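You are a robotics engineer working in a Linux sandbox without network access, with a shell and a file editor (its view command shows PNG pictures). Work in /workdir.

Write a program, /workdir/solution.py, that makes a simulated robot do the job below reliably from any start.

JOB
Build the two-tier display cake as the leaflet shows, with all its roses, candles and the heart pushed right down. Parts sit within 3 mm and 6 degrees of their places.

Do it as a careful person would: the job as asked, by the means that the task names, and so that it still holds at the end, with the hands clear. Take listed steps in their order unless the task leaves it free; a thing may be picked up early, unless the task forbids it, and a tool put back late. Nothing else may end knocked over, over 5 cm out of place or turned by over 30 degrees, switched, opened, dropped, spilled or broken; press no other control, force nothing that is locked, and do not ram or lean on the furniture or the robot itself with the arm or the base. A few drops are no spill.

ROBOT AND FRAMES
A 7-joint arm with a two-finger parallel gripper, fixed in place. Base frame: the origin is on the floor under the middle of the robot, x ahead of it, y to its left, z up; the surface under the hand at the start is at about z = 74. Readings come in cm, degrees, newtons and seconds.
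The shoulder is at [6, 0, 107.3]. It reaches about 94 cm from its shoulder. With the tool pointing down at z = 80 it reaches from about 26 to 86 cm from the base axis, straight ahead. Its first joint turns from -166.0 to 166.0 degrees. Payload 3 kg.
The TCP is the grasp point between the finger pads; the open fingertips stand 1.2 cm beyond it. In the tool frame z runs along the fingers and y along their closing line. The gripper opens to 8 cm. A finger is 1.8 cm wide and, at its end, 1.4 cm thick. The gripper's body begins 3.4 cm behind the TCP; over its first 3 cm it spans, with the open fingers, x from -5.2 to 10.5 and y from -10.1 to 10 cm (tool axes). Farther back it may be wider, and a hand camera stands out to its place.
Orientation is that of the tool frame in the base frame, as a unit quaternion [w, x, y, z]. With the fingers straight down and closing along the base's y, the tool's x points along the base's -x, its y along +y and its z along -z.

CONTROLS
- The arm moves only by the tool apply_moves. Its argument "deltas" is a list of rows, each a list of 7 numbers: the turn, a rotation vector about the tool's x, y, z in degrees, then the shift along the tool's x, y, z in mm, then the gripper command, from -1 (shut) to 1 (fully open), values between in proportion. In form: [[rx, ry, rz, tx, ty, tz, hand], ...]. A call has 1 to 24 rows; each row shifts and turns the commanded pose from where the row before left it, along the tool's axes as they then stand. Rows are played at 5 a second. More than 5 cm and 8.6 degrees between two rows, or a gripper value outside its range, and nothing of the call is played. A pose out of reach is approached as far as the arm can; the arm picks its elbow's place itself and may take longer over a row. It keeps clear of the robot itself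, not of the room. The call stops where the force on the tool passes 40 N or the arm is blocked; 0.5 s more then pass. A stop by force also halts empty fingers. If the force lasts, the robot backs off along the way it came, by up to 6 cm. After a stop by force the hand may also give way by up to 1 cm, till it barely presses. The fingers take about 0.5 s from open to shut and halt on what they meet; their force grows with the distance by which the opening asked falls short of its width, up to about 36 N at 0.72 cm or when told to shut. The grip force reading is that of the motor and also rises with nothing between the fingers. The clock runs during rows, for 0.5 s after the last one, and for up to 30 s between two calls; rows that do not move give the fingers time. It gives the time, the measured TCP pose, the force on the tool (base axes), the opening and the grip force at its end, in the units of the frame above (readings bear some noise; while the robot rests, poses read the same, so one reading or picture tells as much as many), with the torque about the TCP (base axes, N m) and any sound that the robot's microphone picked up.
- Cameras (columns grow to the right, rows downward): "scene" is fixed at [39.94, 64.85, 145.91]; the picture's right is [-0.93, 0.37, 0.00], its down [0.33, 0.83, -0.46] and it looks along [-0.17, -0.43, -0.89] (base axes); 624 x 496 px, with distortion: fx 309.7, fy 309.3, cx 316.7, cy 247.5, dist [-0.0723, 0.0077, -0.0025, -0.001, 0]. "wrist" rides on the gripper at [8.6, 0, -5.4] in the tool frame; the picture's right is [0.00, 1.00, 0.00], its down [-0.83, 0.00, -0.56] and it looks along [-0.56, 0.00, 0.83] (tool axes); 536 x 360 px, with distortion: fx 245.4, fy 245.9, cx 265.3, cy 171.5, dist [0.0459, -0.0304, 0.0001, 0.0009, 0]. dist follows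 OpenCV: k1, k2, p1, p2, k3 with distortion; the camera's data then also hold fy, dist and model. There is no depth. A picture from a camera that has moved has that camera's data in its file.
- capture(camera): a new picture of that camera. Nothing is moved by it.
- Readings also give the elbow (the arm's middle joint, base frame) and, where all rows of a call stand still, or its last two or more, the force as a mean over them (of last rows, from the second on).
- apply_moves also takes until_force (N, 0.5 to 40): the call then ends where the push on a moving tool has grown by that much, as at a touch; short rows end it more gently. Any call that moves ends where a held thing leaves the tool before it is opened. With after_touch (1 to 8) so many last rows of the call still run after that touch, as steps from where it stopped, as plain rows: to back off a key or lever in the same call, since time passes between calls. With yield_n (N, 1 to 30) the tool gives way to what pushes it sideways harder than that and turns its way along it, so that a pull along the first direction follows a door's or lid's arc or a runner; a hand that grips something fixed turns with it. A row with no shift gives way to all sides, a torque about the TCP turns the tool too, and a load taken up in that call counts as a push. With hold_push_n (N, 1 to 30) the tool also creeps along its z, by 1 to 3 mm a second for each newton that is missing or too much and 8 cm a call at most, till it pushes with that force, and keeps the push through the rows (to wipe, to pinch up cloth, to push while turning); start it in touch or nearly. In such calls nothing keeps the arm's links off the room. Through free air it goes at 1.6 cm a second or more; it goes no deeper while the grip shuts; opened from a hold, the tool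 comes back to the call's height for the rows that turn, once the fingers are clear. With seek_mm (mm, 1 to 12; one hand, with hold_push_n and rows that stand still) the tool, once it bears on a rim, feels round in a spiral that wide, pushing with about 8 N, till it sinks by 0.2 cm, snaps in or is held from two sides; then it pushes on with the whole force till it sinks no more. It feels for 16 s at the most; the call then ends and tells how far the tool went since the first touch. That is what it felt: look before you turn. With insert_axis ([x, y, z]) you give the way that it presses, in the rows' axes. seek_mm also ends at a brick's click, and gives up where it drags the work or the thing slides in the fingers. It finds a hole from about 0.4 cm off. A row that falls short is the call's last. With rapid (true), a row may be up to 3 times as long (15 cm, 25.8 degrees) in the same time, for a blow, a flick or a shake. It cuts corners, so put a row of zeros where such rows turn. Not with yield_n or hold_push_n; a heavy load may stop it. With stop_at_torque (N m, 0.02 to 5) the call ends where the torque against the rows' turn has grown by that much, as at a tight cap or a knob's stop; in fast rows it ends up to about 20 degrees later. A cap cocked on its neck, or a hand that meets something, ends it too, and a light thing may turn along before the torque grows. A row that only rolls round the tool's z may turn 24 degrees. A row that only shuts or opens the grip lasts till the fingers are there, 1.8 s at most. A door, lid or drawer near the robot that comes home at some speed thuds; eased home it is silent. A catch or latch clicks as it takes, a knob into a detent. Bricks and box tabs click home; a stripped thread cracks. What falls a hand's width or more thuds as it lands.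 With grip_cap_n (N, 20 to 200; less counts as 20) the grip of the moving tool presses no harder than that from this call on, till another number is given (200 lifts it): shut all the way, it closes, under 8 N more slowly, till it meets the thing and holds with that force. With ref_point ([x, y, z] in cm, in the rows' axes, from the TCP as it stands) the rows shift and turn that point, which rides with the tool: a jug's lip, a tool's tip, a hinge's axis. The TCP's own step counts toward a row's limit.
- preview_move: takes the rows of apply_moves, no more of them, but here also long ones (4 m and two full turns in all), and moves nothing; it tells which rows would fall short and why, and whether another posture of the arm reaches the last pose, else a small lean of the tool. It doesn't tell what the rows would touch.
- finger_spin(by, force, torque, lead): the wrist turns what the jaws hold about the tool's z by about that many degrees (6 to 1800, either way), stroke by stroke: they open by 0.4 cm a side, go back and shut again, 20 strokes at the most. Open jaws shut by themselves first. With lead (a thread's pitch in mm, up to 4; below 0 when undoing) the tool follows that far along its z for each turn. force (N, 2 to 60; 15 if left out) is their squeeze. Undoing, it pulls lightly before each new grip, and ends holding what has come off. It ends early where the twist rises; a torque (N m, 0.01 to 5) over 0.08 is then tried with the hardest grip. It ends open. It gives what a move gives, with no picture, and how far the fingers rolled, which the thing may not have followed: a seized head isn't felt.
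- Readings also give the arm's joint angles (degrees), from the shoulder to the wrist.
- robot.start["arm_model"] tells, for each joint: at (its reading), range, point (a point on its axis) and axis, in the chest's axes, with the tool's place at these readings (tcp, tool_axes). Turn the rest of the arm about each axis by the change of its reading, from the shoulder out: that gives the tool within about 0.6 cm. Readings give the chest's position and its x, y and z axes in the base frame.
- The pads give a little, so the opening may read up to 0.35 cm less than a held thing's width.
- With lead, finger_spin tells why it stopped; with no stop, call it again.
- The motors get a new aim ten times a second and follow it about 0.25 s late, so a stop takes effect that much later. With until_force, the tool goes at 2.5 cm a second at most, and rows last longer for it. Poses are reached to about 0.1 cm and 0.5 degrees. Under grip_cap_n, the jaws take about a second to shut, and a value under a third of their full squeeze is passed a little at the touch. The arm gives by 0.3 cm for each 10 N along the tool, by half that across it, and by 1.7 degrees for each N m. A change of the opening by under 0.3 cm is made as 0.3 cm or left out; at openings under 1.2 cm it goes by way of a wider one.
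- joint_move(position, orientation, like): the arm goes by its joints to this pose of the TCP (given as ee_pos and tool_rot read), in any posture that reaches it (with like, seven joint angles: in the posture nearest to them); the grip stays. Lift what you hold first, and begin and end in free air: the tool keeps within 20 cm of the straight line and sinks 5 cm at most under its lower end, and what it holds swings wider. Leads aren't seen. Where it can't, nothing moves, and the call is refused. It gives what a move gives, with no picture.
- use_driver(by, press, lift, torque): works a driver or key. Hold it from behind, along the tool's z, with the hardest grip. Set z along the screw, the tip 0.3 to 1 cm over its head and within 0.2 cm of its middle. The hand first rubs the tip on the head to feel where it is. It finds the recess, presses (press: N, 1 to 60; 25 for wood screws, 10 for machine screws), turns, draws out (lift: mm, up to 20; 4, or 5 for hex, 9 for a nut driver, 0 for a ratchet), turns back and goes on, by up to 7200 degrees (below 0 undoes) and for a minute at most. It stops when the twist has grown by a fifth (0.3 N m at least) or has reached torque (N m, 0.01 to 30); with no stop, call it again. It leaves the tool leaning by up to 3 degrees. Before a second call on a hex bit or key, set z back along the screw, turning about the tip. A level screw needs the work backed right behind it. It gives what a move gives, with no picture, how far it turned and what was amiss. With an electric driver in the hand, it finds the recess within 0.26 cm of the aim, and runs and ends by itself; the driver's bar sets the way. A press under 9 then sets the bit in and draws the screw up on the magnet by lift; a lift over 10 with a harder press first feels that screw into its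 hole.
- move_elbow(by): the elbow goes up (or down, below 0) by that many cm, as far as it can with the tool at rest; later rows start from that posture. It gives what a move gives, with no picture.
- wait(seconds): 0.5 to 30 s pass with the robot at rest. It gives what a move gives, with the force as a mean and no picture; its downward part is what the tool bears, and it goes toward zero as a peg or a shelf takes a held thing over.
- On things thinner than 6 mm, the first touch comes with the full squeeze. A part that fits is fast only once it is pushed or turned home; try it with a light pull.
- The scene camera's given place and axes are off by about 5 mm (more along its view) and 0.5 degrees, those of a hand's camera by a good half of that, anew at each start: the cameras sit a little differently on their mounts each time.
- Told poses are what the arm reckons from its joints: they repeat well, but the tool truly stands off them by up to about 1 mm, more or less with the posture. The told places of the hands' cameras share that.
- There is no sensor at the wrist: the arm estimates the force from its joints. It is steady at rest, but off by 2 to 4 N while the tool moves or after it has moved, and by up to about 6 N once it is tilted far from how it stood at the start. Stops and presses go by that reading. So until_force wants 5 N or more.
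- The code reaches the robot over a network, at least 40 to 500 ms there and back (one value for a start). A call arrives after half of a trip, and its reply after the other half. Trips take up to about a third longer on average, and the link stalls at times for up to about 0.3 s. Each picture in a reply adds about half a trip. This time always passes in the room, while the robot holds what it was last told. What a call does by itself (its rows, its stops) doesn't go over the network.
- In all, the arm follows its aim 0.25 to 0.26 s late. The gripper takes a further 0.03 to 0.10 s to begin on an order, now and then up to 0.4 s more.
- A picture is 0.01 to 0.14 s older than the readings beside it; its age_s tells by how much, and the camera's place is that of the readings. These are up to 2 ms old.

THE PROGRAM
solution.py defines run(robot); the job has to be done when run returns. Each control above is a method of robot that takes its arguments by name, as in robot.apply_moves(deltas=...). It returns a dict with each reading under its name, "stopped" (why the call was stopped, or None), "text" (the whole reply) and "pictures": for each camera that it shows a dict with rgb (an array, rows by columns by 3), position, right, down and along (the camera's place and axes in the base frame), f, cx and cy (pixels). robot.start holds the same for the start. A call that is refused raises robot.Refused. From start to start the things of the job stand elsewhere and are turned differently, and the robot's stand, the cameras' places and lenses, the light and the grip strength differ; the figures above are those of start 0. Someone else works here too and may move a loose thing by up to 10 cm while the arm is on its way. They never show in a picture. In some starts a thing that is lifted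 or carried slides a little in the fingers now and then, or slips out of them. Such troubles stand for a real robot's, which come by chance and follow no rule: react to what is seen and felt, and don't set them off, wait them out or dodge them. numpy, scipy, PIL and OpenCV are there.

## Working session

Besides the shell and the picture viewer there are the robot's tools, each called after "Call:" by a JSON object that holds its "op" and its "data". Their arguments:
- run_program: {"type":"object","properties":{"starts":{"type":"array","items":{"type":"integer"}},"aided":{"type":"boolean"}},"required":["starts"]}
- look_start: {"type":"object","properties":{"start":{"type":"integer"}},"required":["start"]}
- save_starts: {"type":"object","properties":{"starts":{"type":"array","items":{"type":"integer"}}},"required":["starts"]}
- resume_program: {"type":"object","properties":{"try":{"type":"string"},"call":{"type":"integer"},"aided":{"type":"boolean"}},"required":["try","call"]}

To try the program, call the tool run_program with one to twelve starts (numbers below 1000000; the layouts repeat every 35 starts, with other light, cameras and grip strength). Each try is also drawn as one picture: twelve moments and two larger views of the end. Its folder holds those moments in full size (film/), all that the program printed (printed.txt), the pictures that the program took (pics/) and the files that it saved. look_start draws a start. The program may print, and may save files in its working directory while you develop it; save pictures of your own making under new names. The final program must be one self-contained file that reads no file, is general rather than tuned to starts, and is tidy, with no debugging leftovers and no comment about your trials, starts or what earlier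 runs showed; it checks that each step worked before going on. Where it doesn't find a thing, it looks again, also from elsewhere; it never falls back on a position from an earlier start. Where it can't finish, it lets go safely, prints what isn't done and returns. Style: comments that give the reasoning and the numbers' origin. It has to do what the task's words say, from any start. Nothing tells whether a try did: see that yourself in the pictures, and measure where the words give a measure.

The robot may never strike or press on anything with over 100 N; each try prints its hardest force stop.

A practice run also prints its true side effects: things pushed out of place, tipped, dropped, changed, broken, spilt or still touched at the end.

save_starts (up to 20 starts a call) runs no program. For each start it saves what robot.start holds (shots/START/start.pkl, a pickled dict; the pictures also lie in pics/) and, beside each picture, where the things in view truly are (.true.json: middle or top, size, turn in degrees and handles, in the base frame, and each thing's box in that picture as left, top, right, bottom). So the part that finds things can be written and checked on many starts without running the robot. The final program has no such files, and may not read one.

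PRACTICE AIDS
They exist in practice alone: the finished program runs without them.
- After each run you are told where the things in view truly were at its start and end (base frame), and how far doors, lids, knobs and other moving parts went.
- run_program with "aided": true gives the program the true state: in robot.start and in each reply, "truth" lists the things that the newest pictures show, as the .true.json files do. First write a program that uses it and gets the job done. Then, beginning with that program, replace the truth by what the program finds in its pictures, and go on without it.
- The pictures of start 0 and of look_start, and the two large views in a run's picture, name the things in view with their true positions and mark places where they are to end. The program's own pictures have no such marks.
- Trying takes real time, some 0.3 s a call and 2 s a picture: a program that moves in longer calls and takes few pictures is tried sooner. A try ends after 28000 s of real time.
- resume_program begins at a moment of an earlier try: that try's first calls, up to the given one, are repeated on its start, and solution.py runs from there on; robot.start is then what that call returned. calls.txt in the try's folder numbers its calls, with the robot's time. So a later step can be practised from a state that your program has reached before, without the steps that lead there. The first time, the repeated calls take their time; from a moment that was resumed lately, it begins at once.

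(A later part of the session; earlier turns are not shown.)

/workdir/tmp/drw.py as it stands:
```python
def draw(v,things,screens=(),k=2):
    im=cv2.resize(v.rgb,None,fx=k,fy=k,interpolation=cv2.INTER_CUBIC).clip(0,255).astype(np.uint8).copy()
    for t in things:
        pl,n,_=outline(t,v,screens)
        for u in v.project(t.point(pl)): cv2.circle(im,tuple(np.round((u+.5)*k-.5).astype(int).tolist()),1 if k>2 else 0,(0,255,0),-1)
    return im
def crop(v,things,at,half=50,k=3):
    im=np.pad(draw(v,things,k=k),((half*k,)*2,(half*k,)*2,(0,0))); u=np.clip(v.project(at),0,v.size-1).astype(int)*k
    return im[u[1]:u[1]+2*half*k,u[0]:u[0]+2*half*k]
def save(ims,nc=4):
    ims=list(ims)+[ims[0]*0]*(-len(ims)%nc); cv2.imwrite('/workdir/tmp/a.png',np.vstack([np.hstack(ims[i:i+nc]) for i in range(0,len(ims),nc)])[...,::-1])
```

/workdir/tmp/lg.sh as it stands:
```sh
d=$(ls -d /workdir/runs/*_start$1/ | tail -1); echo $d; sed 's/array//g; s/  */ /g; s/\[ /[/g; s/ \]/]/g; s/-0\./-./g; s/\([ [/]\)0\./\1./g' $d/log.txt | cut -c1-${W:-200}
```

```bash
cd /workdir; cat dev/p6.py
```

```text
# --------------------------------------------------------------------------------------
# Finding out what stands where
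# --------------------------------------------------------------------------------------

# What is sought on the table, and how many. Big things come first: they hide the small.
KIT = {"tier": 1, "plate": 1, "block": 1, "bar": 1, "riser": 1,
       "pillar": 4, "heart": 1, "rose": 4, "candle": 4}
LEAFLET_ORDER = ("rose", "pillar", "plate", "tier", "heart", "candle")
HOLDERS = ("block", "bar", "riser")


def convincing(fit, enough=0.87):
    """Two thirds of the outline on edges and the right colours; nearly all, for white on white."""
    return fit.support + 1.25 * np.clip(fit.contrast, 0, 0.2) > enough


def upright(thing):
    return thing.kind in ("rose", "candle") and thing.axis[2] > 0.95


def overlap(thing, others, pieces=None):
    """Whether a thing would take up the same space as another, judged by so many pieces."""
    def within(a, b):
        return gap(np.array([body.mean(0) for body in a.bodies[:pieces]]), b.solids) < -0.1

    return any(within(thing, other) or within(other, thing) for other in others)


def hole_marks(thing, view, turns=range(-16, 17, 2)):
    """The holes that a view shows (own frame) and their pixels: they tell a round thing's turn."""
    view, (height, holes, bores) = view.in_frame_of(thing), HOLES[thing.kind]
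    holes, pixels = sight_holes(view, UP * height, 0.0, holes, bores, 0.8, turns)[:2]
    return (spot_points(view, holes + UP * height), pixels) if len(holes) else None


def find_leaflet(views, cake):
    """The leaflet leans back, by about 27 degrees, behind the cake and square to its holes."""
    covered = [view.shadow(cake.bodies, 2) for view in views]
    sheet = Sheet(cake.p, 48, 0.5, cake.R)
    maps, seen = blend(sheet, views, covered, ["white"])
    best = (0.15, None)
    for away in AXES:
        along, across = sheet.x * away[0] + sheet.y * away[1], sheet.x * away[1] - sheet.y * away[0]
        strip = seen & (np.abs(across) < 18)
        for foot in np.arange(14, 42, 0.5):
            before, behind = (maps["white"][strip & (np.abs(along - foot - by) < 1.6)]
                              for by in (-1.7, 1.7))
            if min(len(before), len(behind)) > 60 and behind.mean() - before.mean() > best[0]:
                R = cake.R @ frame(UP, np.cross(away, UP)) @ turn([1, 0, 0], -27)
                best = (behind.mean() - before.mean(), Thing("leaflet", cake.point(away * foot), R))
    if best[1] is None:
        return None
    return Fit(best[1], views, np.array([4, 0.7, 0.05, 1.5, 0.2, 5]), cake.solids,
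               (12, 8, 4, 2, 2), frame(UP, best[1].R[:, 0]), best[1].p).thing


def wall(cake, side, distance):
    away = side * cake.R[:, 0]
    return Box(cake.p + away * (distance + 50), frame(UP, away), (100, 500, 500))


def find_walls(views, cake):
    """Side walls: a long straight line at which the dark table gives way to something light."""
    walls, feet = [], np.arange(24, 86)
    for side in (1, -1):
        points = cake.point([[(side * foot, y, 0) for y in range(-35, 36)] for foot in feet])
        steps = False
        for view in views:
            pixels = view.project(points)
            light = np.where(view.shows(pixels), view.read(view.rgb.mean(2), pixels), np.nan)
            steps = steps | (np.minimum(light[4:-3], light[7:]) > 1.25 * light[:-7])
        # 28 cm of it at least: no round or loose thing has so long an edge.
        foot = np.argmax(steps.sum(1))
        if steps[foot].sum() >= 28:
            walls.append(wall(cake, side, feet[foot]))
    return walls


class Eyes:
    """Takes the pictures and keeps the scene up to date with them."""

    def __init__(self, arm, pilot, scene):
        self.arm, self.pilot, self.scene = arm, pilot, scene
        self.mount, self.gains = np.zeros(6), np.ones(3)
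        self.vanished = []  # parts as they were last known
        self.doubted = []  # places at which a neighbour was missed: one new survey settles each
        self.side_walls = []

    def look(self, past_load=False):
        arm = self.arm
        picture = arm.robot.capture(camera="wrist")["pictures"]["wrist"]
        view = View(picture, self.mount, self.gains)
        view.hide_fingers(arm.p, arm.R, arm.width)
        if past_load and self.scene.held:
            view.hidden |= view.shadow(self.scene.held.moved(arm.p, arm.R).bodies, 5)
        keep(self, picture, view)  #DBG
        return view

    def look_at(self, target, distance, slants=(0, 15, 30), avoid=(), wide=None):
        for extra in (0, 4, 9, 16):
            pose = self.pilot.viewpoint(target, distance + extra, slants, avoid, wide)
            if pose:
                self.pilot.travel(*pose)
                return self.look(past_load=True)
        raise Setback("no place to look at %s from" % np.round(target))

    def overview(self, places, distance=44):
        """Views from above places that are given across and beyond the cake."""
        views, cake = [], self.scene.cake
        for across, beyond in places:
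            target = cake.point([across, beyond, 0])
            try:
                views.append(self.look_at(target, distance, wide=cake.R[:, 0]))
            except Setback:
                # Some of these places may be out of reach; a stop, though, is for the job.
                self.arm.must(not self.arm.stopped)
        if not views:
            raise Setback("the hand can't get high over the table")
        return views

    def set_cake(self, centre, yaw):
        """The cake's frame has its y along the row of holes that leads away from the robot."""
        toward = self.scene.fixtures[0].R[:, 1] if self.scene.fixtures else centre - SHOULDER
        yaw = azimuth(toward) - 90 + wrap(yaw - azimuth(toward), 90)
        self.scene.stack = [Thing("cake", at_height(centre, TABLE), turn(UP, yaw))]

    def fixed_view(self):
        return View(self.arm.robot.capture(camera="scene")["pictures"]["scene"])

    def find_cake(self, views):
        """Takes the cake from the best of some views, in which six of its eight holes must show."""
        spot, score = max(map(spot_cake, views), key=lambda found: found[1])
        ahead = azimuth(spot[0] if score > 3.5 else self.arm.p)
        for side in (0, 35, -35, 70, -70):
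            if score > 5.5:
                break
            # The room is not known yet: the hand stays near the base, and its camera looks out.
            out = heading(ahead + side)
            p, R = at_height(SHOULDER + 33 * out, TABLE + 40), frame(-UP, -out)
            if best_posture(p, R) is not None:
                self.pilot.travel(p, R, best_posture(p, R))
                spot, score = max(map(spot_cake, (self.look(), self.fixed_view())),
                                  key=lambda found: found[1])
        if score <= 5.5:
            raise Setback("the cake is not seen")
        self.set_cake(*spot)

    def get_bearings(self):
        """Finds the cake, the leaflet and the walls, and calibrates the hand camera."""
        arm, scene = self.arm, self.scene
        fixed = self.fixed_view()
        scene.walls = [Can(fixed.place - 2 * UP, fixed.place + 10 * UP, 6)]
        self.find_cake([fixed, self.look()])
        # Until the walls have been seen, the arm keeps to the width that the kit is spread over.
        scene.walls += [wall(scene.cake, side, 54) for side in (1, -1)]
        views = self.overview([(0, -4)])
        self.find_cake(views)
        leaflet = find_leaflet(views, scene.cake)
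        scene.fixtures = [leaflet] if leaflet else []
        view = self.look_at(scene.cake.point(UP * CAKE_HEIGHT), 22)
        self.find_cake([view])
        # The cake's bare middle is the grey card: in plain light it reads (200, 188, 166).
        top = scene.cake.point(UP * CAKE_HEIGHT)
        cream = np.median(Sheet(top, 2.5, 0.25).draw(view, view.rgb)[0], (0, 1)) / self.gains
        gains = np.array([200, 188, 166]) / cream
        self.gains = gains / gains.mean() * np.clip(gains.mean(), 0.85, 1.25)
        # Four views, the hand rolled a quarter turn between them, tell mount from place.
        p, R = top + 9 * UP, frame(-UP, SHOULDER - top)
        R = R @ turn(UP, 100 - best_posture(p, R)[6])
        self.pilot.travel(p, R, best_posture(p, R))
        views = [self.look()]
        for _ in range(3):
            arm.must(arm.glide(p, arm.R @ turn(UP, -90), turn_pace=20))
            views.append(self.look())
        self.mount, centre, yaw, miss = calibrate(views, top, scene.cake.yaw)
        log("cal", self.mount[:3], centre, yaw, miss, "gains", gains, "leaflet", leaflet and (scene.cake.R.T @ (leaflet.p - scene.cake.p), angle_between(leaflet.axis, UP)))  #DBG
        if miss > 0.8:
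            self.mount = np.zeros(6)
            raise Setback("the views of the cake don't agree")
        self.set_cake(centre, yaw)

    # ---- the loose things ---------------------------------------------------------------

    def missing(self, kind):
        scene = self.scene
        have = scene.mounted(kind) + scene.lying_about(kind)
        return KIT[kind] - len(have) - bool(scene.held and scene.held.kind == kind)

    def adopt(self, fits, pieces=None):
        """Adds the best of some fits to the scene, as far as such things are missing."""
        log(" ", fits and fits[0].thing.kind, " ".join("%.2f/%.2f" % (f.support, f.contrast) for f in fits))  #DBG
        for fit in sorted(filter(convincing, fits), key=lambda fit: -fit.merit):
            thing = fit.thing
            if self.missing(thing.kind) > 0 and not overlap(thing, self.scene.things(), pieces) \
                    and thing.corners[:, 2].min() > TABLE - 0.5:
                self.scene.loose.append(thing)

    def find(self, kind, views, known):
        """Adds the things of a kind that the views show where they were, or on the table."""
        scene = self.scene
        self.adopt([Fit(thing, views, ON_SURFACE, scene.solids()) for thing in known
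                    if thing.kind == kind and self.missing(kind) > 0])
        if self.missing(kind) > 0:
            # The robot's own white base is in the pictures, too.
            guesses = [guess for guess in search(kind, views, scene.things(), scene.cake.p, 64)
                       if np.linalg.norm(guess.p[:2]) > 24]
            spans = WIDE if kind in HOLDERS else NEAR
            self.adopt([Fit(guess, views, ON_SURFACE, scene.solids(), spans)
                        for guess in guesses[:3 * self.missing(kind) + 3]])

    def find_standing(self, views):
        """Adds the roses and candles that stand in the block's holes."""
        scene = self.scene
        for block in scene.lying_about("block"):
            fits = [max((Fit(Thing(kind, site), views, STANDING, scene.solids())
                         for kind in ("rose", "candle")), key=lambda fit: fit.merit)
                    for site in block.point(BLOCK_SITES)]
            log("  sites", " ".join("%s%.2f/%.2f" % (f.thing.kind[0], f.support, f.contrast) for f in fits))  #DBG
            for fit in sorted(filter(convincing, fits), key=lambda fit: -fit.merit):
                if self.missing(fit.thing.kind) > 0:
                    scene.loose.append(fit.thing)

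    def survey(self):
        """Looks over the whole table, and again from nearer places while a part is missing."""
        scene, views, known = self.scene, [], self.scene.loose
        for places, distance in (([(0, -4), (-28, -4), (26, -6)], 44),
                                 ([(14, 13), (-14, 13), (-36, 6), (-18, -22), (18, -22)], 34)):
            views += self.overview(places, distance)
            self.track_cake(views)
            # What fell on the cake shows too little from up here: only a close look strikes it off.
            scene.loose = [thing for thing in known if thing.middle[2] > CAKE_TOP]
            for kind in KIT:
                self.find(kind, views, known)
                if kind == "block":
                    self.find_standing(views)
                if kind == "riser" and self.missing(kind):
                    # It is hidden under the plate.
                    scene.loose += [Thing(kind, at_height(plate.p, TABLE))
                                    for plate in scene.lying_about("plate")
                                    if TABLE + 1 < plate.p[2] < TABLE + 5]
            self.side_walls = self.side_walls or find_walls(views, scene.cake)
            scene.walls[1:] = self.side_walls or scene.walls[1:]
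            log("walls", [(scene.cake.R.T @ (w.centre - 50 * w.axes[:, 0] - scene.cake.p))[:2] for w in scene.walls[1:]])  #DBG
            log("survey missing", {k: self.missing(k) for k in KIT if self.missing(k)}, [(t.kind, *np.round(scene.cake.R.T @ (t.middle - scene.cake.p)).astype(int).tolist()) for t in scene.loose])  #DBG
            if not any(self.missing(kind) for kind in LEAFLET_ORDER):
                break
        self.vanished += [thing for thing in known if not overlap(thing, scene.loose)]

    def hunt(self, kind, place, guesses=()):
        """Looks from three sides for a part near a place: it may lie on or against something."""
        scene, views = self.scene, []
        heights = {"block": 3, "bar": 3, **{name: HOLES[name][0] for name in HOLES}}
        tops = sorted(thing.p[2] + heights[thing.kind] for thing in scene.things()
                      if thing.kind in heights and apart(thing.middle, place) < 12)
        middle = (max(tops, default=TABLE) - TABLE) / 2
        for slants in ((0, 15, 30), (30, 40, 20), (30, 40, 20)):
            views.append(self.look_at(at_height(place, TABLE + middle), 27 + middle, slants,
                                      [view.place for view in views]))
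        guesses = list(guesses)
        for surface in [TABLE, TABLE + 1.5] + tops:
            guesses += search(kind, views, scene.things(), place, 16, surface, 0.12)[:2]
        if kind == "rose":
            # Its round head tells little of how it lies.
            ways = [np.eye(3)] + [frame(heading(a) + 0.5 * UP) for a in range(0, 360, 45)]
            guesses += [Thing(kind, guess.point(UP * 3.3) - 3.3 * R[:, 2], R)
                        for guess in guesses[::2] for R in ways]
        else:
            guesses += [guess.moved(0, turn(heading(guess.yaw), by), guess.middle)
                        for guess in guesses for by in (-30, 30)]
        fits = [Fit(guess, views, ANY_POSE, scene.solids(), (14, 10) + WIDE) for guess in guesses]
        # Only its main piece has to be free: its spike may have gone into a hole.
        self.adopt(sorted(fits, key=lambda fit: -fit.merit)[:5], pieces=1)
        log("hunt", kind, place, "missing", self.missing(kind), [(t.middle, err(t)) for t in scene.lying_about(kind)[-1:]])  #DBG

    def find_again(self, part, guesses=()):
        """Finds a part that fell or was laid down: it may have rolled."""
        self.vanished.append(part)
        self.hunt(part.kind, part.middle, [part, *guesses])
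        if self.missing(part.kind):
            self.survey()
        return self.scene.nearest(part)

    def seek(self, kind):
        """The last resort: close looks where such a part was, on the cake, and all round it."""
        scene = self.scene
        places = [thing.middle for thing in self.vanished[::-1] if thing.kind == kind][:3]
        places += [thing.p for thing in scene.lying_about("block") + [scene.cake]]
        places += [scene.cake.p + 24 * heading(a) for a in range(0, 360, 45)]
        for place in places:
            try:
                self.hunt(kind, place)
            except Setback:
                self.arm.must(not self.arm.stopped)
            if scene.lying_about(kind):
                return
        raise Setback("no %s is to be seen" % kind)

    def refit(self, thing, views, slack, but=None):
        """A known thing fitted anew. On the white plate, the tier shows best by its holes."""
        marks = hole_marks(thing, views[0]) if thing in self.scene.mounted("tier") else None
        return Fit(thing, views, slack, self.scene.solids((thing, but)), WIDE, marks=marks)

    def confirm(self, thing, views, by_holes=True):
        """A loose part as near views show it, unless hidden; a setback if it isn't there."""
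        spin = 0.4 if abs(thing.axis[2]) < 0.95 or thing.kind == "block" else 0.001
        slack = STANDING if upright(thing) else ON_SURFACE * [0.4, 0.4, 1, 1, 1, spin]
        fit = self.refit(thing, views, slack)
        log("  confirm", thing.kind, "%.2f/%.2f/%d" % (fit.support, fit.contrast, fit.count), fit.thing.middle - thing.middle, err(fit.thing))  #DBG
        if fit.count < 12:
            return thing
        # The tier's holes are checked as well, so that half of its outline will do.
        if not (convincing(fit) or thing.kind == "tier" and by_holes and fit.support > 0.45):
            if thing.middle[2] > CAKE_TOP and thing in self.scene.loose:
                self.scene.loose.remove(thing)
                self.vanished.append(thing)
            raise Setback("the %s is not where it was" % thing.kind)
        seen = self.by_holes(fit.thing, views[-1]) if by_holes else fit.thing
        return self.scene.replace(thing, seen)

    def by_holes(self, thing, view):
        """The plate's and the tier's turn show only in their holes, which also place them best."""
        if thing.kind not in HOLES:
            return thing
        view, (height, holes, bores) = view.in_frame_of(thing), HOLES[thing.kind]
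        turns = range(-45, 45, 2)
        holes, pixels, _, yaw = sight_holes(view, UP * height, 0.0, holes, bores, 0.6, turns)
        if len(holes) < (2 if thing.kind == "plate" else 4):
            raise Setback("the %s's holes are not seen" % thing.kind)
        # The plate's rim is a better mark of its middle than its two to four holes.
        anchor = 200 if thing.kind == "plate" else 0

        def misses(x):
            return [*hole_misses(view, holes, pixels, at_height(x, height), x[2]), *anchor * x[:2]]

        fit = least_squares(misses, [0, 0, yaw])
        log("    holes", len(holes), fit.x, "rms %.2f" % np.sqrt(np.mean(fit.fun ** 2)))  #DBG
        return Thing(thing.kind, thing.point(level(fit.x)), thing.R @ turn(UP, fit.x[2]))

    def inspect(self, part):
        """A loose part as a close look shows it."""
        scene = self.scene
        top = at_height(part.middle, part.corners[:, 2].max())
        view = self.look_at(top, 19, (25, 35, 15) if part.kind == "candle" else (0, 15, 30))
        if part.kind == "pillar":
            # End for end, a pillar looks much the same from afar: its collars change places.
            turned = part.moved(0, turn(UP, 180), part.point(UP * 4.96))
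            fits = [self.refit(guess, [view], ON_SURFACE * 0.4, part) for guess in (part, turned)]
            part = scene.replace(part, max(fits, key=lambda fit: fit.merit).thing)
            log("  ends", ["%.2f" % f.merit for f in fits])  #DBG
        part = self.confirm(part, [view])
        self.check_neighbours(part, view)
        return part

    def check_neighbours(self, part, view):
        """Measures the things within the hand's sweep anew; a setback if one has been moved."""
        for other in self.scene.loose:
            # The riser hides under the plate, and what stands in the block goes with that.
            if other is part or other.kind == "riser" or upright(other) \
                    or dist(other.middle, part.middle) > 22:
                continue
            fit = self.refit(other, [view], ON_SURFACE * [0.2, 0.2, 1, 1, 1, 0.2])
            if fit.count < 40 or any(dist(other.middle, place) < 1 for place in self.doubted):
                continue
            if not convincing(fit, 0.6) or dist(fit.thing.middle, other.middle) > 1.5:
                log("  neighbour", other.kind, "%.2f/%.2f/%d" % (fit.support, fit.contrast, fit.count), err(other))  #DBG
                self.doubted.append(other.middle)
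                raise Setback("the %s has been moved" % other.kind)
            if convincing(fit):
                self.scene.replace(other, fit.thing)

    # ---- the cake and what stands on it -------------------------------------------------

    def track_cake(self, views):
        """Follows the cake, by its outline, if someone has moved it. Tells whether so."""
        scene = self.scene
        others = [thing for thing in scene.things() if thing not in scene.stack]
        screens = [solid for thing in scene.things((scene.cake,)) for solid in thing.solids]
        slack = ON_SURFACE * [1, 1, 1, 1, 1, 0.01]
        fit = Fit(scene.cake, views, slack, screens)
        log("  cake %.2f/%.2f/%d" % (fit.support, fit.contrast, fit.count), fit.thing.p - scene.cake.p)  #DBG
        if fit.support < 0.6:
            guesses = search("cake", views, others, scene.cake.p, 14)[:3]
            fits = [fit] + [Fit(guess, views, slack) for guess in guesses]
            fit = max(fits, key=lambda fit: fit.merit)
        moved = fit.support > 0.45 and dist(fit.thing.p, scene.cake.p) > 0.7
        if moved:
            scene.move_stack(fit.thing.p - scene.cake.p)
        return moved

    def landmarks(self, view, turns):
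        """Pairs of where marks on the top of the stack were thought to be and are seen."""
        scene = self.scene
        for plate in scene.mounted("plate"):
            if not scene.mounted("tier"):
                fit = Fit(plate, [view], np.array([0.5, 0.5, 0.02, 0.2, 0.2, 0.1]))
                log("  plate %.2f/%.2f/%d" % (fit.support, fit.contrast, fit.count))  #DBG
                return [(plate.p, fit.thing.p)] if fit.support > 0.6 else []
        base = (scene.mounted("tier") or [scene.cake])[0]
        height, holes, bores = HOLES[base.kind]
        top, pairs = base.point(UP * height), []
        parts = [thing for thing in scene.stack if abs(thing.p[2] + 2.5 - top[2]) < 1]
        free = np.array([all(apart(part.p, mouth) > 1 for part in parts)
                         for mouth in base.point(holes)])
        if free.any():
            sights = sight_holes(view, top, base.yaw, holes[free], bores[free], 0.8, turns)
            for hole, pixel in zip(*sights[:2]):
                mouth = base.point(hole + UP * height)
                depth = spot_points(view, mouth[None])[0, 2]
                pairs.append((mouth, view.on_level(pixel, depth)[0]))
        if len(pairs) < 2 + (base is scene.cake):
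            # Most holes are filled by now: the roses serve instead, or the candles and the rim.
            on_tier = [base] + scene.mounted("candle")
            for thing in scene.mounted("rose") if base is scene.cake else on_tier:
                fit = Fit(thing, [view], STANDING * [1, 1, 1, 0.1, 0.1, 1], scene.solids([thing]))
                if fit.support > 0.6:
                    pairs.append((thing.p, fit.thing.p))
        return pairs

    def locate_stack(self):
        """Measures, from straight above, where the top of the stack is now."""
        scene, used, turns, carried = self.scene, [], range(-4, 5, 2), False
        for _ in range(4):
            base = (scene.mounted("tier") or scene.mounted("plate") or [scene.cake])[0]
            # From 14 cm the plate's rim stands out beyond the cake's, against the dark table.
            distance = {"cake": 22, "plate": 14, "tier": 17}[base.kind]
            view = self.look_at(base.point(UP * HOLES[base.kind][0]), distance, avoid=used)
            if base.kind != "plate" and self.track_cake([view]):
                self.turn_stack(view)
                carried = True
                continue
            pairs = self.landmarks(view, turns)
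            if pairs:
                thought, seen = (np.array(side)[:, :2] for side in zip(*pairs))
                a, b = thought - thought.mean(0), seen - seen.mean(0)
                # The 3 cm squared keep the turn as it was where there is but one mark.
                by = np.arctan2((a[:, 0] * b[:, 1] - a[:, 1] * b[:, 0]).sum(), (a * b).sum() + 3)
                log("  stack", len(pairs), seen.mean(0) - thought.mean(0), "turn %.2f" % np.degrees(by), "res %.2f" % np.abs(b - a @ about_z(by)[:2, :2].T).max())  #DBG
                if np.abs(b - a @ about_z(by)[:2, :2].T).max() < 0.25:
                    # A small shift is the top's own, within its play; the cake is far heavier.
                    shift = seen.mean(0) - thought.mean(0)
                    whole = carried or np.linalg.norm(shift) > 0.4
                    scene.move_stack(shift, np.degrees(by), at_height(thought.mean(0), 0),
                                     0 if whole else scene.stack.index(base))
                    return
            used.append(view.place)
            carried |= self.track_cake(self.overview([(0, -4)]))
        raise Setback("the cake's holes are not found")

    def turn_stack(self, view):
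        """After the cake was moved: the turn that puts its roses on red, else its holes on dark."""
        scene = self.scene
        base = (scene.mounted("tier") or [scene.cake])[0]
        if base is scene.cake and scene.mounted("rose"):
            heads = np.vstack([rose.bodies[0] for rose in scene.mounted("rose")]) - base.p
            by = max(range(-44, 45), key=lambda by: view.read(
                view.classes["red"], view.project(base.p + heads @ turn(UP, by).T)).sum())
        else:
            height, holes, bores = HOLES[base.kind]
            by = lock_holes(view, view.rgb.mean(2), base.point(UP * height), base.yaw, holes, bores,
                            1.0, range(-44, 45, 2))[1] - base.yaw
        scene.move_stack(np.zeros(3), by, base.p)
```

```bash
cd /workdir; cat tmp/vw.py; python3 tmp/vw.py 062_start99 "[52,53,54,55]" 1 2
```

```text
import glob,sys
exec(open('/workdir/solution.py').read().replace('_run = run','')); exec(open('/workdir/tmp/drw.py').read())
print=_print
def log(*a): print(*a)
def views(run):
    d=sorted(glob.glob('/workdir/runs/*%s/views.pkl'%run))[-1]; f=open(d,'rb'); out=[]
    while True:
        try: r=pickle.load(f)
        except EOFError: return out
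        v=View(r['pic'],r['mount'],r['gains']); v.hide_fingers(r['p'],r['R'],r['w']); v.r=r; sc=Scene()
        for g in ('fixtures','stack','loose'): setattr(sc,g,[Thing(*t) for t in r[g]])
        for w in r['walls']:
            o=(Box if 'axes' in w else Can).__new__(Box if 'axes' in w else Can); o.__dict__=dict(w,size=999); sc.walls.append(o)
        sc.held=Thing(*r['held'][0]) if r['held'] else None; v.sc=sc; v.held=[sc.held.moved(r['p'],r['R'])] if sc.held else []; out.append(v)
class RB:
    start=dict(ee_pos=[40,26,111.5],tool_rot=[0,0,1,0],gripper_width=8,wrist_force=[0,0,0]); start['joint angles']=[37,-22,0,135,0,67,37]; Refused=KeyError
def job_at(v):
    j=Job(RB); j.scene.__dict__=v.sc.__dict__; a=j.arm; r=v.r; a.p,a.R,a.q,a.width=r['p'],r['R'],r['q'],r['w']; D['truth']=r['truth']; return j
if __name__=='__main__':
    V=views(sys.argv[1]); ims=[]; k=float(sys.argv[3]) if len(sys.argv)>3 else 1
    for i in eval(sys.argv[2]):
        v=V[i]; im=draw(v,v.sc.things()+v.held,v.sc.solids() if 0 else (),k=int(np.ceil(k))); im=cv2.resize(im,(int(536*k),int(360*k)),interpolation=cv2.INTER_AREA); cv2.putText(im,str(i),(5,20),0,.6,(255,255,0),2); ims.append(im)
    save(ims,min(len(ims),int(sys.argv[4]) if len(sys.argv)>4 else 3))
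```

View /workdir/tmp/a.png

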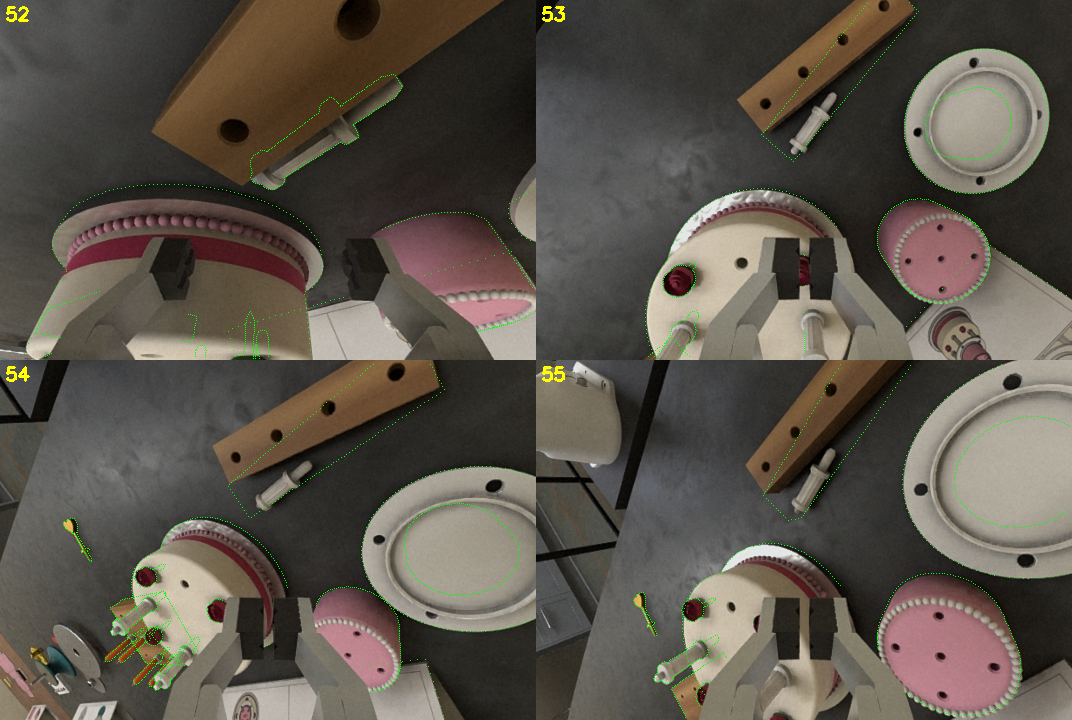

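```bash
cd /workdir; ls runs/062_start99/; grep -n -E ' (28[4-9]|29[0-9])\.[0-9]' runs/062_start99/calls.txt | cut -c1-220 | head -30; sed -n 300,575p dev/p7.py
```

```text
calls.txt
film
film.png
log.txt
pics
printed.txt
solution.py
views.pkl
148:148 284.6 s apply_moves
149:149 286.2 s apply_moves
150:150 288.3 s apply_moves
151:151 289.8 s apply_moves
152:152 291.4 s joint_move
153:153 293.1 s joint_move
154:154 293.2 s capture
155:155 295.9 s joint_move
156:156 297.3 s joint_move
157:157 298.8 s joint_move
158:158 299.0 s capture
        if kind == "heart":
            # The hand leaves it backward, and must have the reach for that.
            poses = [(0, p, R) for _, p, R in poses if best_posture(p - 9 * R[:, 2], R) is not None]
        work = [thing for thing in scene.stack if thing.kind in HOLES] + scene.lying_about("block")
        work += [but] if but else []
        return self.pilot.choose(poses, handling.opening, work, handling.depth + 3.5)

    def picking(self, part, grips, opening):
        """The best of some grips on a loose part."""
        work = [part] + [thing for thing in self.scene.things() if thing.kind not in SPIKED
                         and thing is not part and gap(part.corners, thing.solids) < 0.2]
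        return self.pilot.choose(grips, opening, work, 5.0)

    def plan(self, part):
        """The best grip by which a part can be both taken and put in place: (cost, station)."""
        opening = HANDLING[part.kind].opening
        if part.kind in SPIKED:
            styles = [(0.3 * rank, spiked_grips(part, height, lean, side), opening)
                      for rank, (height, lean) in enumerate(SPIKED[part.kind]) for side in (1, -1)]
        elif part.kind == "plate":
            styles = [(0, [grip], opening) for grip in rim_grips(part)]
            styles.append((0, ring_grips(part), 2.0))
        else:
            styles = [(0, [grip], opening) for grip in tier_grips(part)]
        picks = [(prior, self.picking(part, *style)) for prior, *style in styles]
        best = (np.inf, None)
        for cost, pick in sorted(((prior + pick.cost, pick) for prior, pick in picks if pick),
                                 key=lambda option: option[0]):
            place = cost < best[0] and self.placing(part.seen_from(pick.p, pick.R), part)
            if place and cost + place.cost < best[0]:
                best = (cost + place.cost, pick)
        return best

    def plan_move(self, part, limit=np.inf):
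        """The best of any grips on a part that has to be laid somewhere else first."""
        best = (limit, None)
        for opening, grips in odd_grips(part) if part.kind in SPIKED else ():
            pick = self.picking(part, [grip for grip in grips if grip[0] < best[0]], opening)
            if pick and pick.cost < best[0]:
                best = (pick.cost, pick)
        return best

    # ---- taking -------------------------------------------------------------------------

    def approach(self, station):
        self.station = station
        self.pilot.travel(station.p + UP * station.rise, station.R, station.posture)

    def holding(self):
        return self.arm.width > HANDLING[self.scene.held.kind].widths[0]

    def fetch(self, kind):
        """Takes a part of a kind; one that lies awkwardly is laid down anew instead."""
        if not self.scene.lying_about(kind):
            self.eyes.seek(kind)
        parts = self.scene.lying_about(kind)
        costs = [min(self.plan(part)[0], 50) for part in parts]
        if min(costs) > AWKWARD:
            costs = np.minimum(costs, [AWKWARD + self.plan_move(part)[0] for part in parts])
        log("fetch", kind, np.array(costs))  #DBG
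        part = self.eyes.inspect(parts[int(np.argmin(costs))])
        if kind not in SPIKED:
            self.eyes.locate_stack()
        cost, pick = self.plan(part)
        if cost > AWKWARD:
            other_cost, other = self.plan_move(part)
            if min(cost - AWKWARD, other_cost) > HEMMED_IN \
                    and (self.rake(part) or self.make_room(part)):
                return
            if AWKWARD + other_cost < cost:
                log("  re-lay %.1f %.1f" % (cost, other_cost))  #DBG
                self.pick(part, other, np.inf)
                return self.set_down()
        if not pick:
            raise Setback("the hand can't get at the %s" % kind)
        self.pick(part, pick, HANDLING[kind].widths[1])

    def pick(self, part, station, widest):
        arm, scene, kind = self.arm, self.scene, part.kind
        held = part.seen_from(station.p, station.R)
        log("  pick cost %.1f lean %.0f tilt %.0f camz %.2f" % (station.cost, angle_between(held.axis, -UP), angle_between(station.R[:, 2], -UP), station.R[2, 0]))  #DBG
        arm.set_opening(station.opening)
        self.approach(station)
        # A last look, from the posture of the grasp: someone may have moved something.
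        view = self.eyes.look()
        seen = self.eyes.confirm(part, [view], by_holes=kind == "tier")
        self.eyes.check_neighbours(seen, view)
        if dist(seen.middle, part.middle) > 0.8:
            raise Setback("the %s has moved" % kind)
        part = seen
        p, R = pose_for(part, held)
        arm.must(arm.glide(p + UP, R, pace=0.5, until_force=10))
        arm.settle(p + UP, R)
        if kind == "tier":
            # Aimed 0.3 too deep, the fingertip bears on the hole's mouth with about 8 N.
            arm.glide(p - 0.3 * UP, R, pace=0.15)
            arm.opening = 4.0
            arm.play([[0] * 6] * 6, grip_cap_n=HANDLING[kind].squeeze)
        else:
            if arm.feel(p - arm.p, pace=0.15):
                if arm.p[2] > p[2] + 0.4:
                    raise Setback("the fingers met something above the %s" % kind)
                arm.shift(0.2 * UP, pace=0.2)
            arm.squeeze(HANDLING[kind].squeeze)
        held = part.seen_from(arm.p, arm.R)
        scene.held = centred(held) if kind in SPIKED else held
        log("  grip w %.2f" % arm.width, arm.p - p, arm.force)  #DBG
        if not self.holding() or arm.width > widest:
            scene.held = None
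            arm.set_opening(station.opening)
            raise Setback("the fingers missed the %s" % kind)
        scene.loose.remove(part)
        self.station, self.failures = None, 0
        arm.must(arm.shift(0.7 * UP, pace=0.1 if kind == "tier" else 0.25))
        arm.must(arm.shift((station.rise - 0.7) * UP, pace=1.0))
        if not self.holding():
            raise Setback("the %s slipped out" % kind)
        if kind not in SPIKED:
            self.check_grip(self.eyes.look())

    def check_grip(self, view, sunk=None):
        """Sees how the part sits in the fingers: the tier sags, and any part may slide or turn.

        `sunk` tells how much lower than was thought its tip has been felt to be.
        """
        arm, scene = self.arm, self.scene
        part = scene.held.moved(arm.p, arm.R)
        pad = arm.p + arm.R @ PAD
        if part.kind == "tier":
            fit = Fit(part, [view], np.array([0.2, 0.1, 0.2, 3, 3, 3]), (), WIDE, arm.R, pad,
                      hole_marks(part, view))
            moved = fit.support > 0.5
            log("  in hand %.2f/%d" % (fit.support, fit.count), fit.thing.middle - part.middle, "ang %.1f" % angle_of(fit.thing.R @ part.R.T), "w %.2f" % arm.width, "| was", err(part), "fit", err(fit.thing))  #DBG
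        elif sunk is not None:
            # With the tip's height known, one picture tells the rest well.
            fit = max((Fit(part.moved(0, turn(arm.R[:, 1], by), pad).moved(-sunk * UP), [view],
                           np.array([0.5, 0.5, 0.08, 4, 4, 4]), (), WIDE, pivot=part.p - sunk * UP)
                       for by in (0, 6, -6, 12, -12)), key=lambda fit: fit.support)
            moved = fit.support > 0.7
            log("  felt %.2f: %.2f" % (sunk, fit.support), "tip", arm.R.T @ (fit.thing.p - part.p), "| was", err(part, arm.R), "fit", err(fit.thing, arm.R))  #DBG
        else:
            kept = Fit(part, [view], np.array([0.04] * 3 + [0.5] * 3), (), (2, 2), arm.R, pad)
            fit = kept if kept.support > 0.8 else slipped(part, view, arm.R, pad)
            # One picture tells depth less well than the grasp did: trust it only for a real slip.
            pixels = np.abs(view.project(fit.thing.corners) - view.project(part.corners)).max()
            moved = fit.support > max(0.8, kept.support + 0.2) and pixels > 4
            log("  in hand kept %.2f wide %.2f px %.1f" % (kept.support, fit.support, pixels), "SLIP" * bool(moved), "tip", arm.R.T @ (fit.thing.p - part.p), "ang %.1f" % angle_between(fit.thing.axis, part.axis), "| was", err(part, arm.R), "fit", err(fit.thing, arm.R))  #DBG
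        if moved:
            scene.held = fit.thing.seen_from(arm.p, arm.R)

    # ---- parts that the hand can't get at -----------------------------------------------

    def borrow(self, candles, part):
        """Takes the handiest of some candles for the sake of a part; tells whether it did."""
        height, handling = SPIKED["candle"][0][0], HANDLING["candle"]
        picks = [(self.picking(one, spiked_grips(one, height, 0, 1), handling.opening), one)
                 for one in filter(upright, candles)]
        picks = [pick for pick in picks if pick[0]]
        if not picks or len(self.hemmed_in) >= 8 or not self.borrowed("candle"):
            return False
        station, candle = min(picks, key=lambda pick: pick[0].cost)
        self.hemmed_in.append(part.middle)
        self.pick(self.eyes.inspect(candle), station, handling.widths[1])
        return True

    def make_room(self, part):
        """Takes the candle that most bars the way to a part, to put it back farther off."""
        scene, costs = self.scene, {}
        for candle in scene.lying_about("candle"):
            distance = apart(candle.p, part.middle)
            if distance < 12:
                scene.loose.remove(candle)
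                costs[candle] = min(self.plan(part)[0], 50) + distance / 10
                scene.loose.append(candle)
        log("  make room", np.array(list(costs.values())))  #DBG
        return any(self.borrow([candle], part) for candle in sorted(costs, key=costs.get))

    def rake(self, part):
        """Pushes a part out of a corner with a candle's spike, 6 cm below the fingers.

        The hand is too wide for the gap behind the cake, and its fingers too short for the far
        end of the table. Tells whether it took a candle, which is then still in the hand.
        """
        arm, scene = self.arm, self.scene
        if part.kind not in SPIKED or part.corners[:, 2].min() > TABLE + 0.4:
            return False
        # First in thought, with a candle held as it will be.
        scene.held = Thing("candle", PAD + UP * SPIKED["candle"][0][0], frame(-UP))
        helps = self.plan_push(part)
        scene.held = None
        if not helps or not self.borrow(scene.lying_about("candle"), part):
            return False
        part = scene.nearest(part)
        for _ in range(8):
            push = self.plan_push(part)
            if not push:
                break
            station, stroke, outcome = push
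            self.approach(station)
            view = self.eyes.look(past_load=True)
            if not self.holding():
                raise Setback("the candle slipped out")
            self.check_grip(self.eyes.look())
            part = self.eyes.confirm(part, [view])
            # Down to 0.3 cm over the table, however far the candle may have slid in the fingers.
            down = (scene.held.moved(arm.p, arm.R).p[2] - TABLE - 0.3) * UP
            arm.must(not arm.feel(-down, force=8, pace=0.3))
            scene.loose.remove(part)
            self.astray, self.station = outcome, None
            arm.feel(stroke, force=8, pace=0.3)
            arm.shift(-0.4 * unit(stroke), pace=0.3)
            arm.shift(station.rise * UP, pace=1.0)
            self.astray = None
            part = self.eyes.find_again(outcome)
            log("  raked %.1f cm" % np.linalg.norm(stroke), part and (part.middle - outcome.middle, round(wrap(azimuth(part.axis) - azimuth(outcome.axis))), scene.cake.R.T @ (part.middle - scene.cake.p)))  #DBG
            if not part or self.plan_move(part, HEMMED_IN - 1)[1]:
                break
        return True

    def plan_push(self, part):
        """The first of a short row of pushes after which a part is easily gripped, or None."""
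        scene = self.scene
        solids, tried, queue = scene.solids([part]), set(), [(0, 0, 0, part, None)]
        scene.loose.remove(part)
        try:
            while queue and len(tried) < 900:
                _, _, count, state, first = heapq.heappop(queue)
                if first and self.plan_move(state, HEMMED_IN - 2)[1]:
                    log("  push plan", count, len(tried), scene.cake.R.T @ (state.middle - scene.cake.p))  #DBG
                    return first
                for start, stroke, outcome in pushes(state, solids):
                    cell = (*np.round(outcome.middle[:2] / 1.2), round(azimuth(outcome.axis) / 15))
                    station = cell not in tried and (first or self.raking(part, start, stroke))
                    if station:
                        tried.add(cell)
                        # Promising are places far from tall things, and well within reach.
                        promise = (gap(outcome.middle[None] + 4 * UP, solids, 10)
                                   - overreach(outcome.middle) / 2)
                        heapq.heappush(queue, (2 * count - promise, len(tried), count + 1, outcome,
                                               first or (station, stroke, outcome)))
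        finally:
            scene.loose.append(part)
        return None

    def raking(self, part, start, stroke):
        """The best station from which the held candle's tip makes a stroke."""
        held, poses = self.scene.held, []
        for around, lean, roll in product(range(0, 360, 15), (0, 9, -9, 18, -18, 27), (0, 14, -14)):
            R = frame(-UP, heading(around)) @ turn([0, 1, 0], lean) @ turn([1, 0, 0], roll)
            # A leaning spike meets the part, at the height of its axis, off its own tip.
            slant = level(R @ held.axis) * (part.middle[2] - start[2])
            poses.append((abs(lean) / 12 + abs(roll) / 8, start - slant - R @ held.p, R))
        return self.pilot.choose(poses, 2 * SHAPES["candle"][0].radius, [part], 4.0, stroke)

    # ---- putting ------------------------------------------------------------------------

    def let_go(self, part):
        """Opens the fingers and draws them clear: the heart's blade bars the way up."""
        arm = self.arm
        arm.set_opening(max(HANDLING[part.kind].opening, arm.width + 1.1))
        self.scene.held = None
        if part.kind == "heart" and part.axis[2] > 0.7:
            arm.shift(-3.5 * arm.R[:, 2], pace=0.8)
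        else:
            arm.shift(5 * UP, pace=1.0)

    def resting_places(self, kind):
        """Where a part could be laid down, the roomiest and handiest first, as (cost, part)."""
        scene, rest = self.scene, RESTS[kind][0][0]
        solids, places = scene.solids(), []
        if kind == "plate":
            places = [(0, Thing(kind, riser.p + rest.p)) for riser in scene.lying_about("riser")]
            rest = RESTS[kind][1][0]
        size = np.ptp(rest.corners, axis=0).max()
        for around, radius in product(range(0, 360, 15), (19, 24, 29)):
            spot = scene.cake.p + radius * heading(around)
```

```bash
cd /workdir; awk '/capture/{n++} {print n, $0}' runs/062_start99/calls.txt | sed -n 136,156p; cat runs/062_start99/printed.txt | head -30; python3 tmp/vw.py 062_start99 "[50,51,52,53]" 1 2
```

```text
31 136 263.1 s capture
31 137 268.5 s apply_moves
32 138 268.7 s capture
32 139 270.8 s apply_moves
32 140 272.9 s joint_move
32 141 274.5 s joint_move
32 142 275.6 s apply_moves
33 143 275.8 s capture
33 144 279.2 s apply_moves
33 145 280.1 s apply_moves
33 146 281.0 s apply_moves
33 147 283.1 s apply_moves
33 148 284.6 s apply_moves
33 149 286.2 s apply_moves
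33 150 288.3 s apply_moves
33 151 289.8 s apply_moves
33 152 291.4 s joint_move
33 153 293.1 s joint_move
34 154 293.2 s capture
34 155 295.9 s joint_move
34 156 297.3 s joint_move
The cake is built. | 1x the arm was stopped: stopped in row 3: t | 7x the pillar is not where it was. | 1x the arm was stopped: stopped in row 7: t | 1x the bar has been moved.
VERDICT ro2 0.06 t0 | pi3 0.06 t0 | pl1 0.01 t0 y-0 | ti1 0.14 t0 y-0 | he1 0.09 t0 y1 | ca4 0.14 t0
```

View /workdir/tmp/a.png

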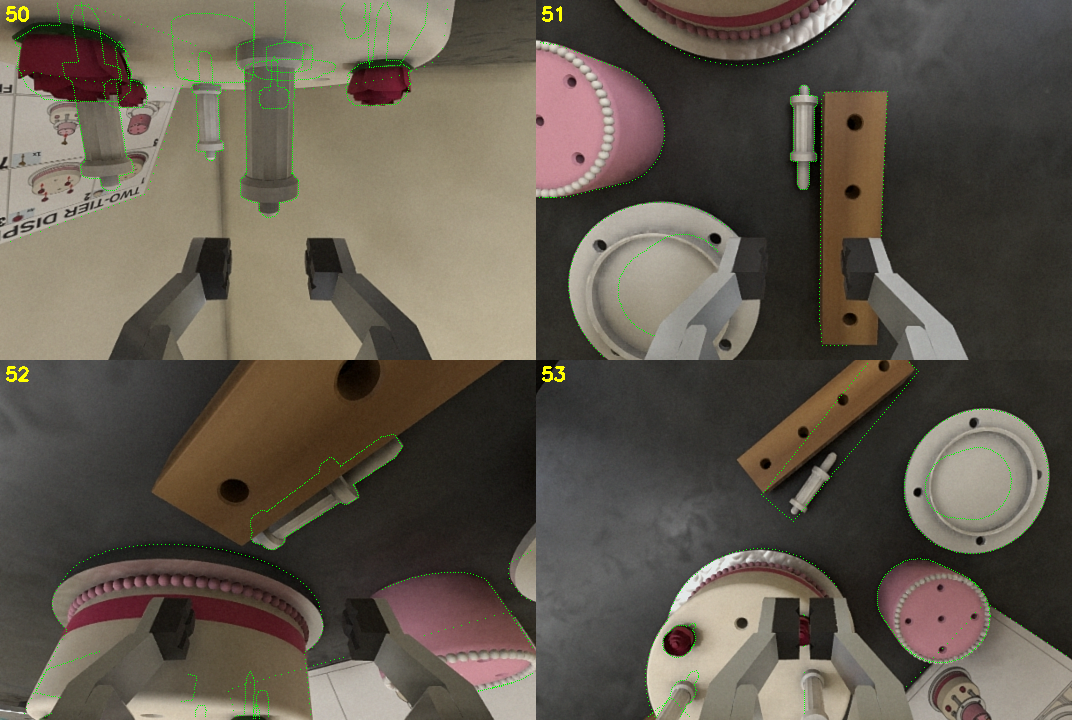

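```bash
cd /workdir; for s in 97 98 103 106; do bash tmp/lg.sh $s | grep -B7 -A5 SETBACK | grep -v -E '^ *[0-9]+/ *[0-9]+ (\[\]|sites|riser|walls)' | cut -c1-190; echo =====; done
```

```text
101/509 confirm tier .92/.50/138 [.01 .06 .] e[.03 -.03 .06] t0/0 y-.4
101/509 holes 5 [-.02 -.02 -.14] rms .16
101/514 grip w 4.86 [-.06 .03 -.05] [-1.21 -.01 4.06]
102/517 in hand .75/99 [-.02 -.02 .01] ang 3.1 w 4.72 | was e[.02 -.13 -.04] t0/3 y-.0 fit e[. -.14 -.02] t3/3 y-.3
103/524 in hand .84/106 [-.15 -.16 .] ang 4.0 w 4.59 | was e[.21 .18 .06] t0/4 y0.9 fit e[.05 .02 .07] t4/4 y-.5
103/524 place cost .0
103/529 lowered [. -.] True first .30 high .30 [2. -2.1 -1.5] w 4.13
103/529 SETBACK the tier finds no seat
104/531 seated .88/.24/92 [-.11 -.24 .03] askew 1.6 | seat e[.15 .27 .08] t0/0 y0.2
104/531 fetch heart [5.66]
105/535 confirm heart .95/.63/161 [.09 -. .] e[-.01 -.01 -.01] t93/93 y0.2
105/535 pick cost .7 lean 72 tilt 21 camz -.36
106/540 confirm heart .86/.81/198 [-.05 .06 .] e[-.06 .06 -.01] t93/93 y-.1
=====
 67/369 seated .93/.24/120 [-.03 -.11 .05] askew .9 | seat e[.07 .14 .08] t0/0 y0.8
 67/369 fetch heart [1.23]
 68/374 confirm heart .91/.92/160 [-.27 .41 .] e[.03 -.02 -.02] t93/93 y-.1
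 68/374 pick cost .9 lean 47 tilt 46 camz .72
 69/379 confirm heart .88/.87/203 [.04 -.04 .] e[.07 -.05 -.01] t93/93 y-.0
 69/384 grip w .43 [.01 -.02 .02] [1.97 .23 .89]
 69/386 ! apply_moves stopped in row 7: the held thing left the tool; the commanded pose is now the measured one []
 69/386 SETBACK the arm was stopped: stopped in row 7: the held thing left the tool; the commanded pose is now the measured one
 72/394 heart .96/.87 .96/.87 .96/.86 .95/.86 .95/.87
 72/394 hunt heart [63.59 -36.04 79.47] missing 0 [(([61.9 , -37.22, 74.61]), 'e[-.02 -.13 .01] t93/93 y-.2')]
 72/394 fetch heart [1.15]
 73/396 confirm heart .88/.86/162 [.06 .04 .] e[.04 -.1 .02] t93/93 y0.2
 73/396 pick cost .8 lean 47 tilt 46 camz .72
=====
 39/194 seated .80/.10/89 [-.02 -.01 .11] askew 1.7 | seat e[-.02 -.06 .] t0/0
 39/194 fetch pillar [50. 1.54]
 40/199 ends ['0.77', '0.24']
 40/199 confirm pillar .99/.73/133 [-. . -.] e[-.01 -.01 -.] t90/90 y-.3
 40/199 pick cost 1.3 lean 50 tilt 40 camz .64
 40/204 swing ends off by 14
 41/206 confirm pillar .00/-.00/181 [.07 .19 .] e[2.46 -5.32 -.] t90/90 y18.9
 41/206 SETBACK the pillar is not where it was
 41/208 deep swing True
 41/209 deep swing True
 44/218 cake .80/.68/469 [-.07 .05 -.]
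 44/218 tier .92/.65
 44/218 plate 1.00/.90
--
 49/256 fetch pillar [12.61]
 50/261 ends ['0.61', '0.22']
 50/261 confirm pillar 1.00/.56/134 [. . -.] e[.01 -.02 .01] t90/90 y-.1
 50/261 re-lay inf 3.6
 50/261 pick cost 3.6 lean 90 tilt 0 camz .00
 51/267 confirm pillar .98/.41/146 [-.05 -.06 -.] e[-.03 -.08 .01] t90/90 y-.1
 51/267 neighbour plate .16/.39/69 e[-.01 .06 .01] t0/0 y24.0
 51/267 SETBACK the plate has been moved
 54/276 cake .83/.64/493 [.03 .01 -.]
 54/276 tier .96/.71
 54/276 plate 1.00/.89
 54/276 block .98/.80
=====
 49/294 lowered [.25 -.16] True first 2.23 high 2.23 [-1.6 -2.9 1.] w 1.57
 49/299 lowered [.32 .51] True first 2.25 high 2.25 [-.2 -2.3 1.2] w 1.57
 49/305 lowered [-.32 -.51] True first 2.22 high 2.22 [.2 -1.9 1.7] w 1.57
 49/311 lowered [-.09 .41] True first 2.24 high 2.24 [-1.7 -1.6 1.5] w 1.57
 49/317 lowered [-.41 -.09] True first 2.25 high 2.25 [-1.7 -3. 2.6] w 1.57
 49/323 lowered [.41 .09] True first 2.24 high 2.24 [-.2 -2.5 2.] w 1.57
 49/329 lowered [.09 -.41] True first 2.25 high 2.25 [-1.3 -4.1 3.3] w 1.57
 49/330 SETBACK the pillar does not go in
 50/333 cake .99/.63/132 [-.02 .08 -.]
 50/333 stack 6 [-.01 .07] turn .04 res .06
 51/335 in hand kept .07 wide .74 px 28.9 tip [.55 -.04 1.34] ang 9.6 | was e[-.37 -.03 -.65] t0/10 fit e[-.08 -.04 .05] t9/10
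 51/335 place cost .4
 51/340 lowered [. .] True first 2.24 high 2.24 [.5 -3. 1.8] w 1.57
--
 52/369 lowered [.19 -.23] True first 2.24 high 2.24 [.4 -1.9 1.4] w 1.57
 52/375 lowered [.46 .39] True first 2.24 high 2.24 [-1. -2.9 .9] w 1.57
 52/380 lowered [-.46 -.39] True first 2.22 high 2.22 [-1.4 -.3 1.1] w 1.57
 52/386 lowered [.03 .42] True first 2.23 high 2.23 [-1. -2.3 1.7] w 1.57
 52/392 lowered [-.42 .03] True first 2.24 high 2.24 [-.3 -.8 1.9] w 1.57
 52/398 lowered [.42 -.03] True first 2.25 high 2.25 [-.1 -.5 2.] w 1.57
 52/404 lowered [-.03 -.42] True first 2.25 high 2.25 [.4 .4 1.8] w 1.57
 52/405 SETBACK the pillar does not go in
 53/408 cake 1.00/.62/133 [-.01 .01 -.]
 53/408 stack 6 [-.01 -.] turn -.00 res .06
 53/411 swing ends off by 10
 53/416 set down [6.28 -23.13 2.35] tilt 88 cost 5.0
 56/424 pillar .99/.67 .99/.67 .99/.67 .99/.67 .98/.67
--
 60/452 lowered [. .] True first .01 high .01 [-2.6 -.8 .] w 1.58
 61/455 seated .72/-.08/202 [-.07 -.06 -.01] askew .6 | seat e[.04 .04 .] t0/0
 61/455 fetch pillar [50.]
 62/460 ends ['0.64', '0.23']
 62/460 confirm pillar .97/.62/132 [-. . -.] e[.06 -.02 .] t90/90 y-.5
 62/460 push plan 1 52 [3.03 14.87 1.1]
 63/462 confirm candle .59/.19/49 [.56 .02 -.] e[.56 -.04 .03] t1/0
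 63/462 SETBACK the candle is not where it was
 66/470 cake .78/.57/497 [.05 .01 .]
 66/470 tier .96/.61
 66/470 plate .94/.78
 66/470 block .87/.70
=====
```

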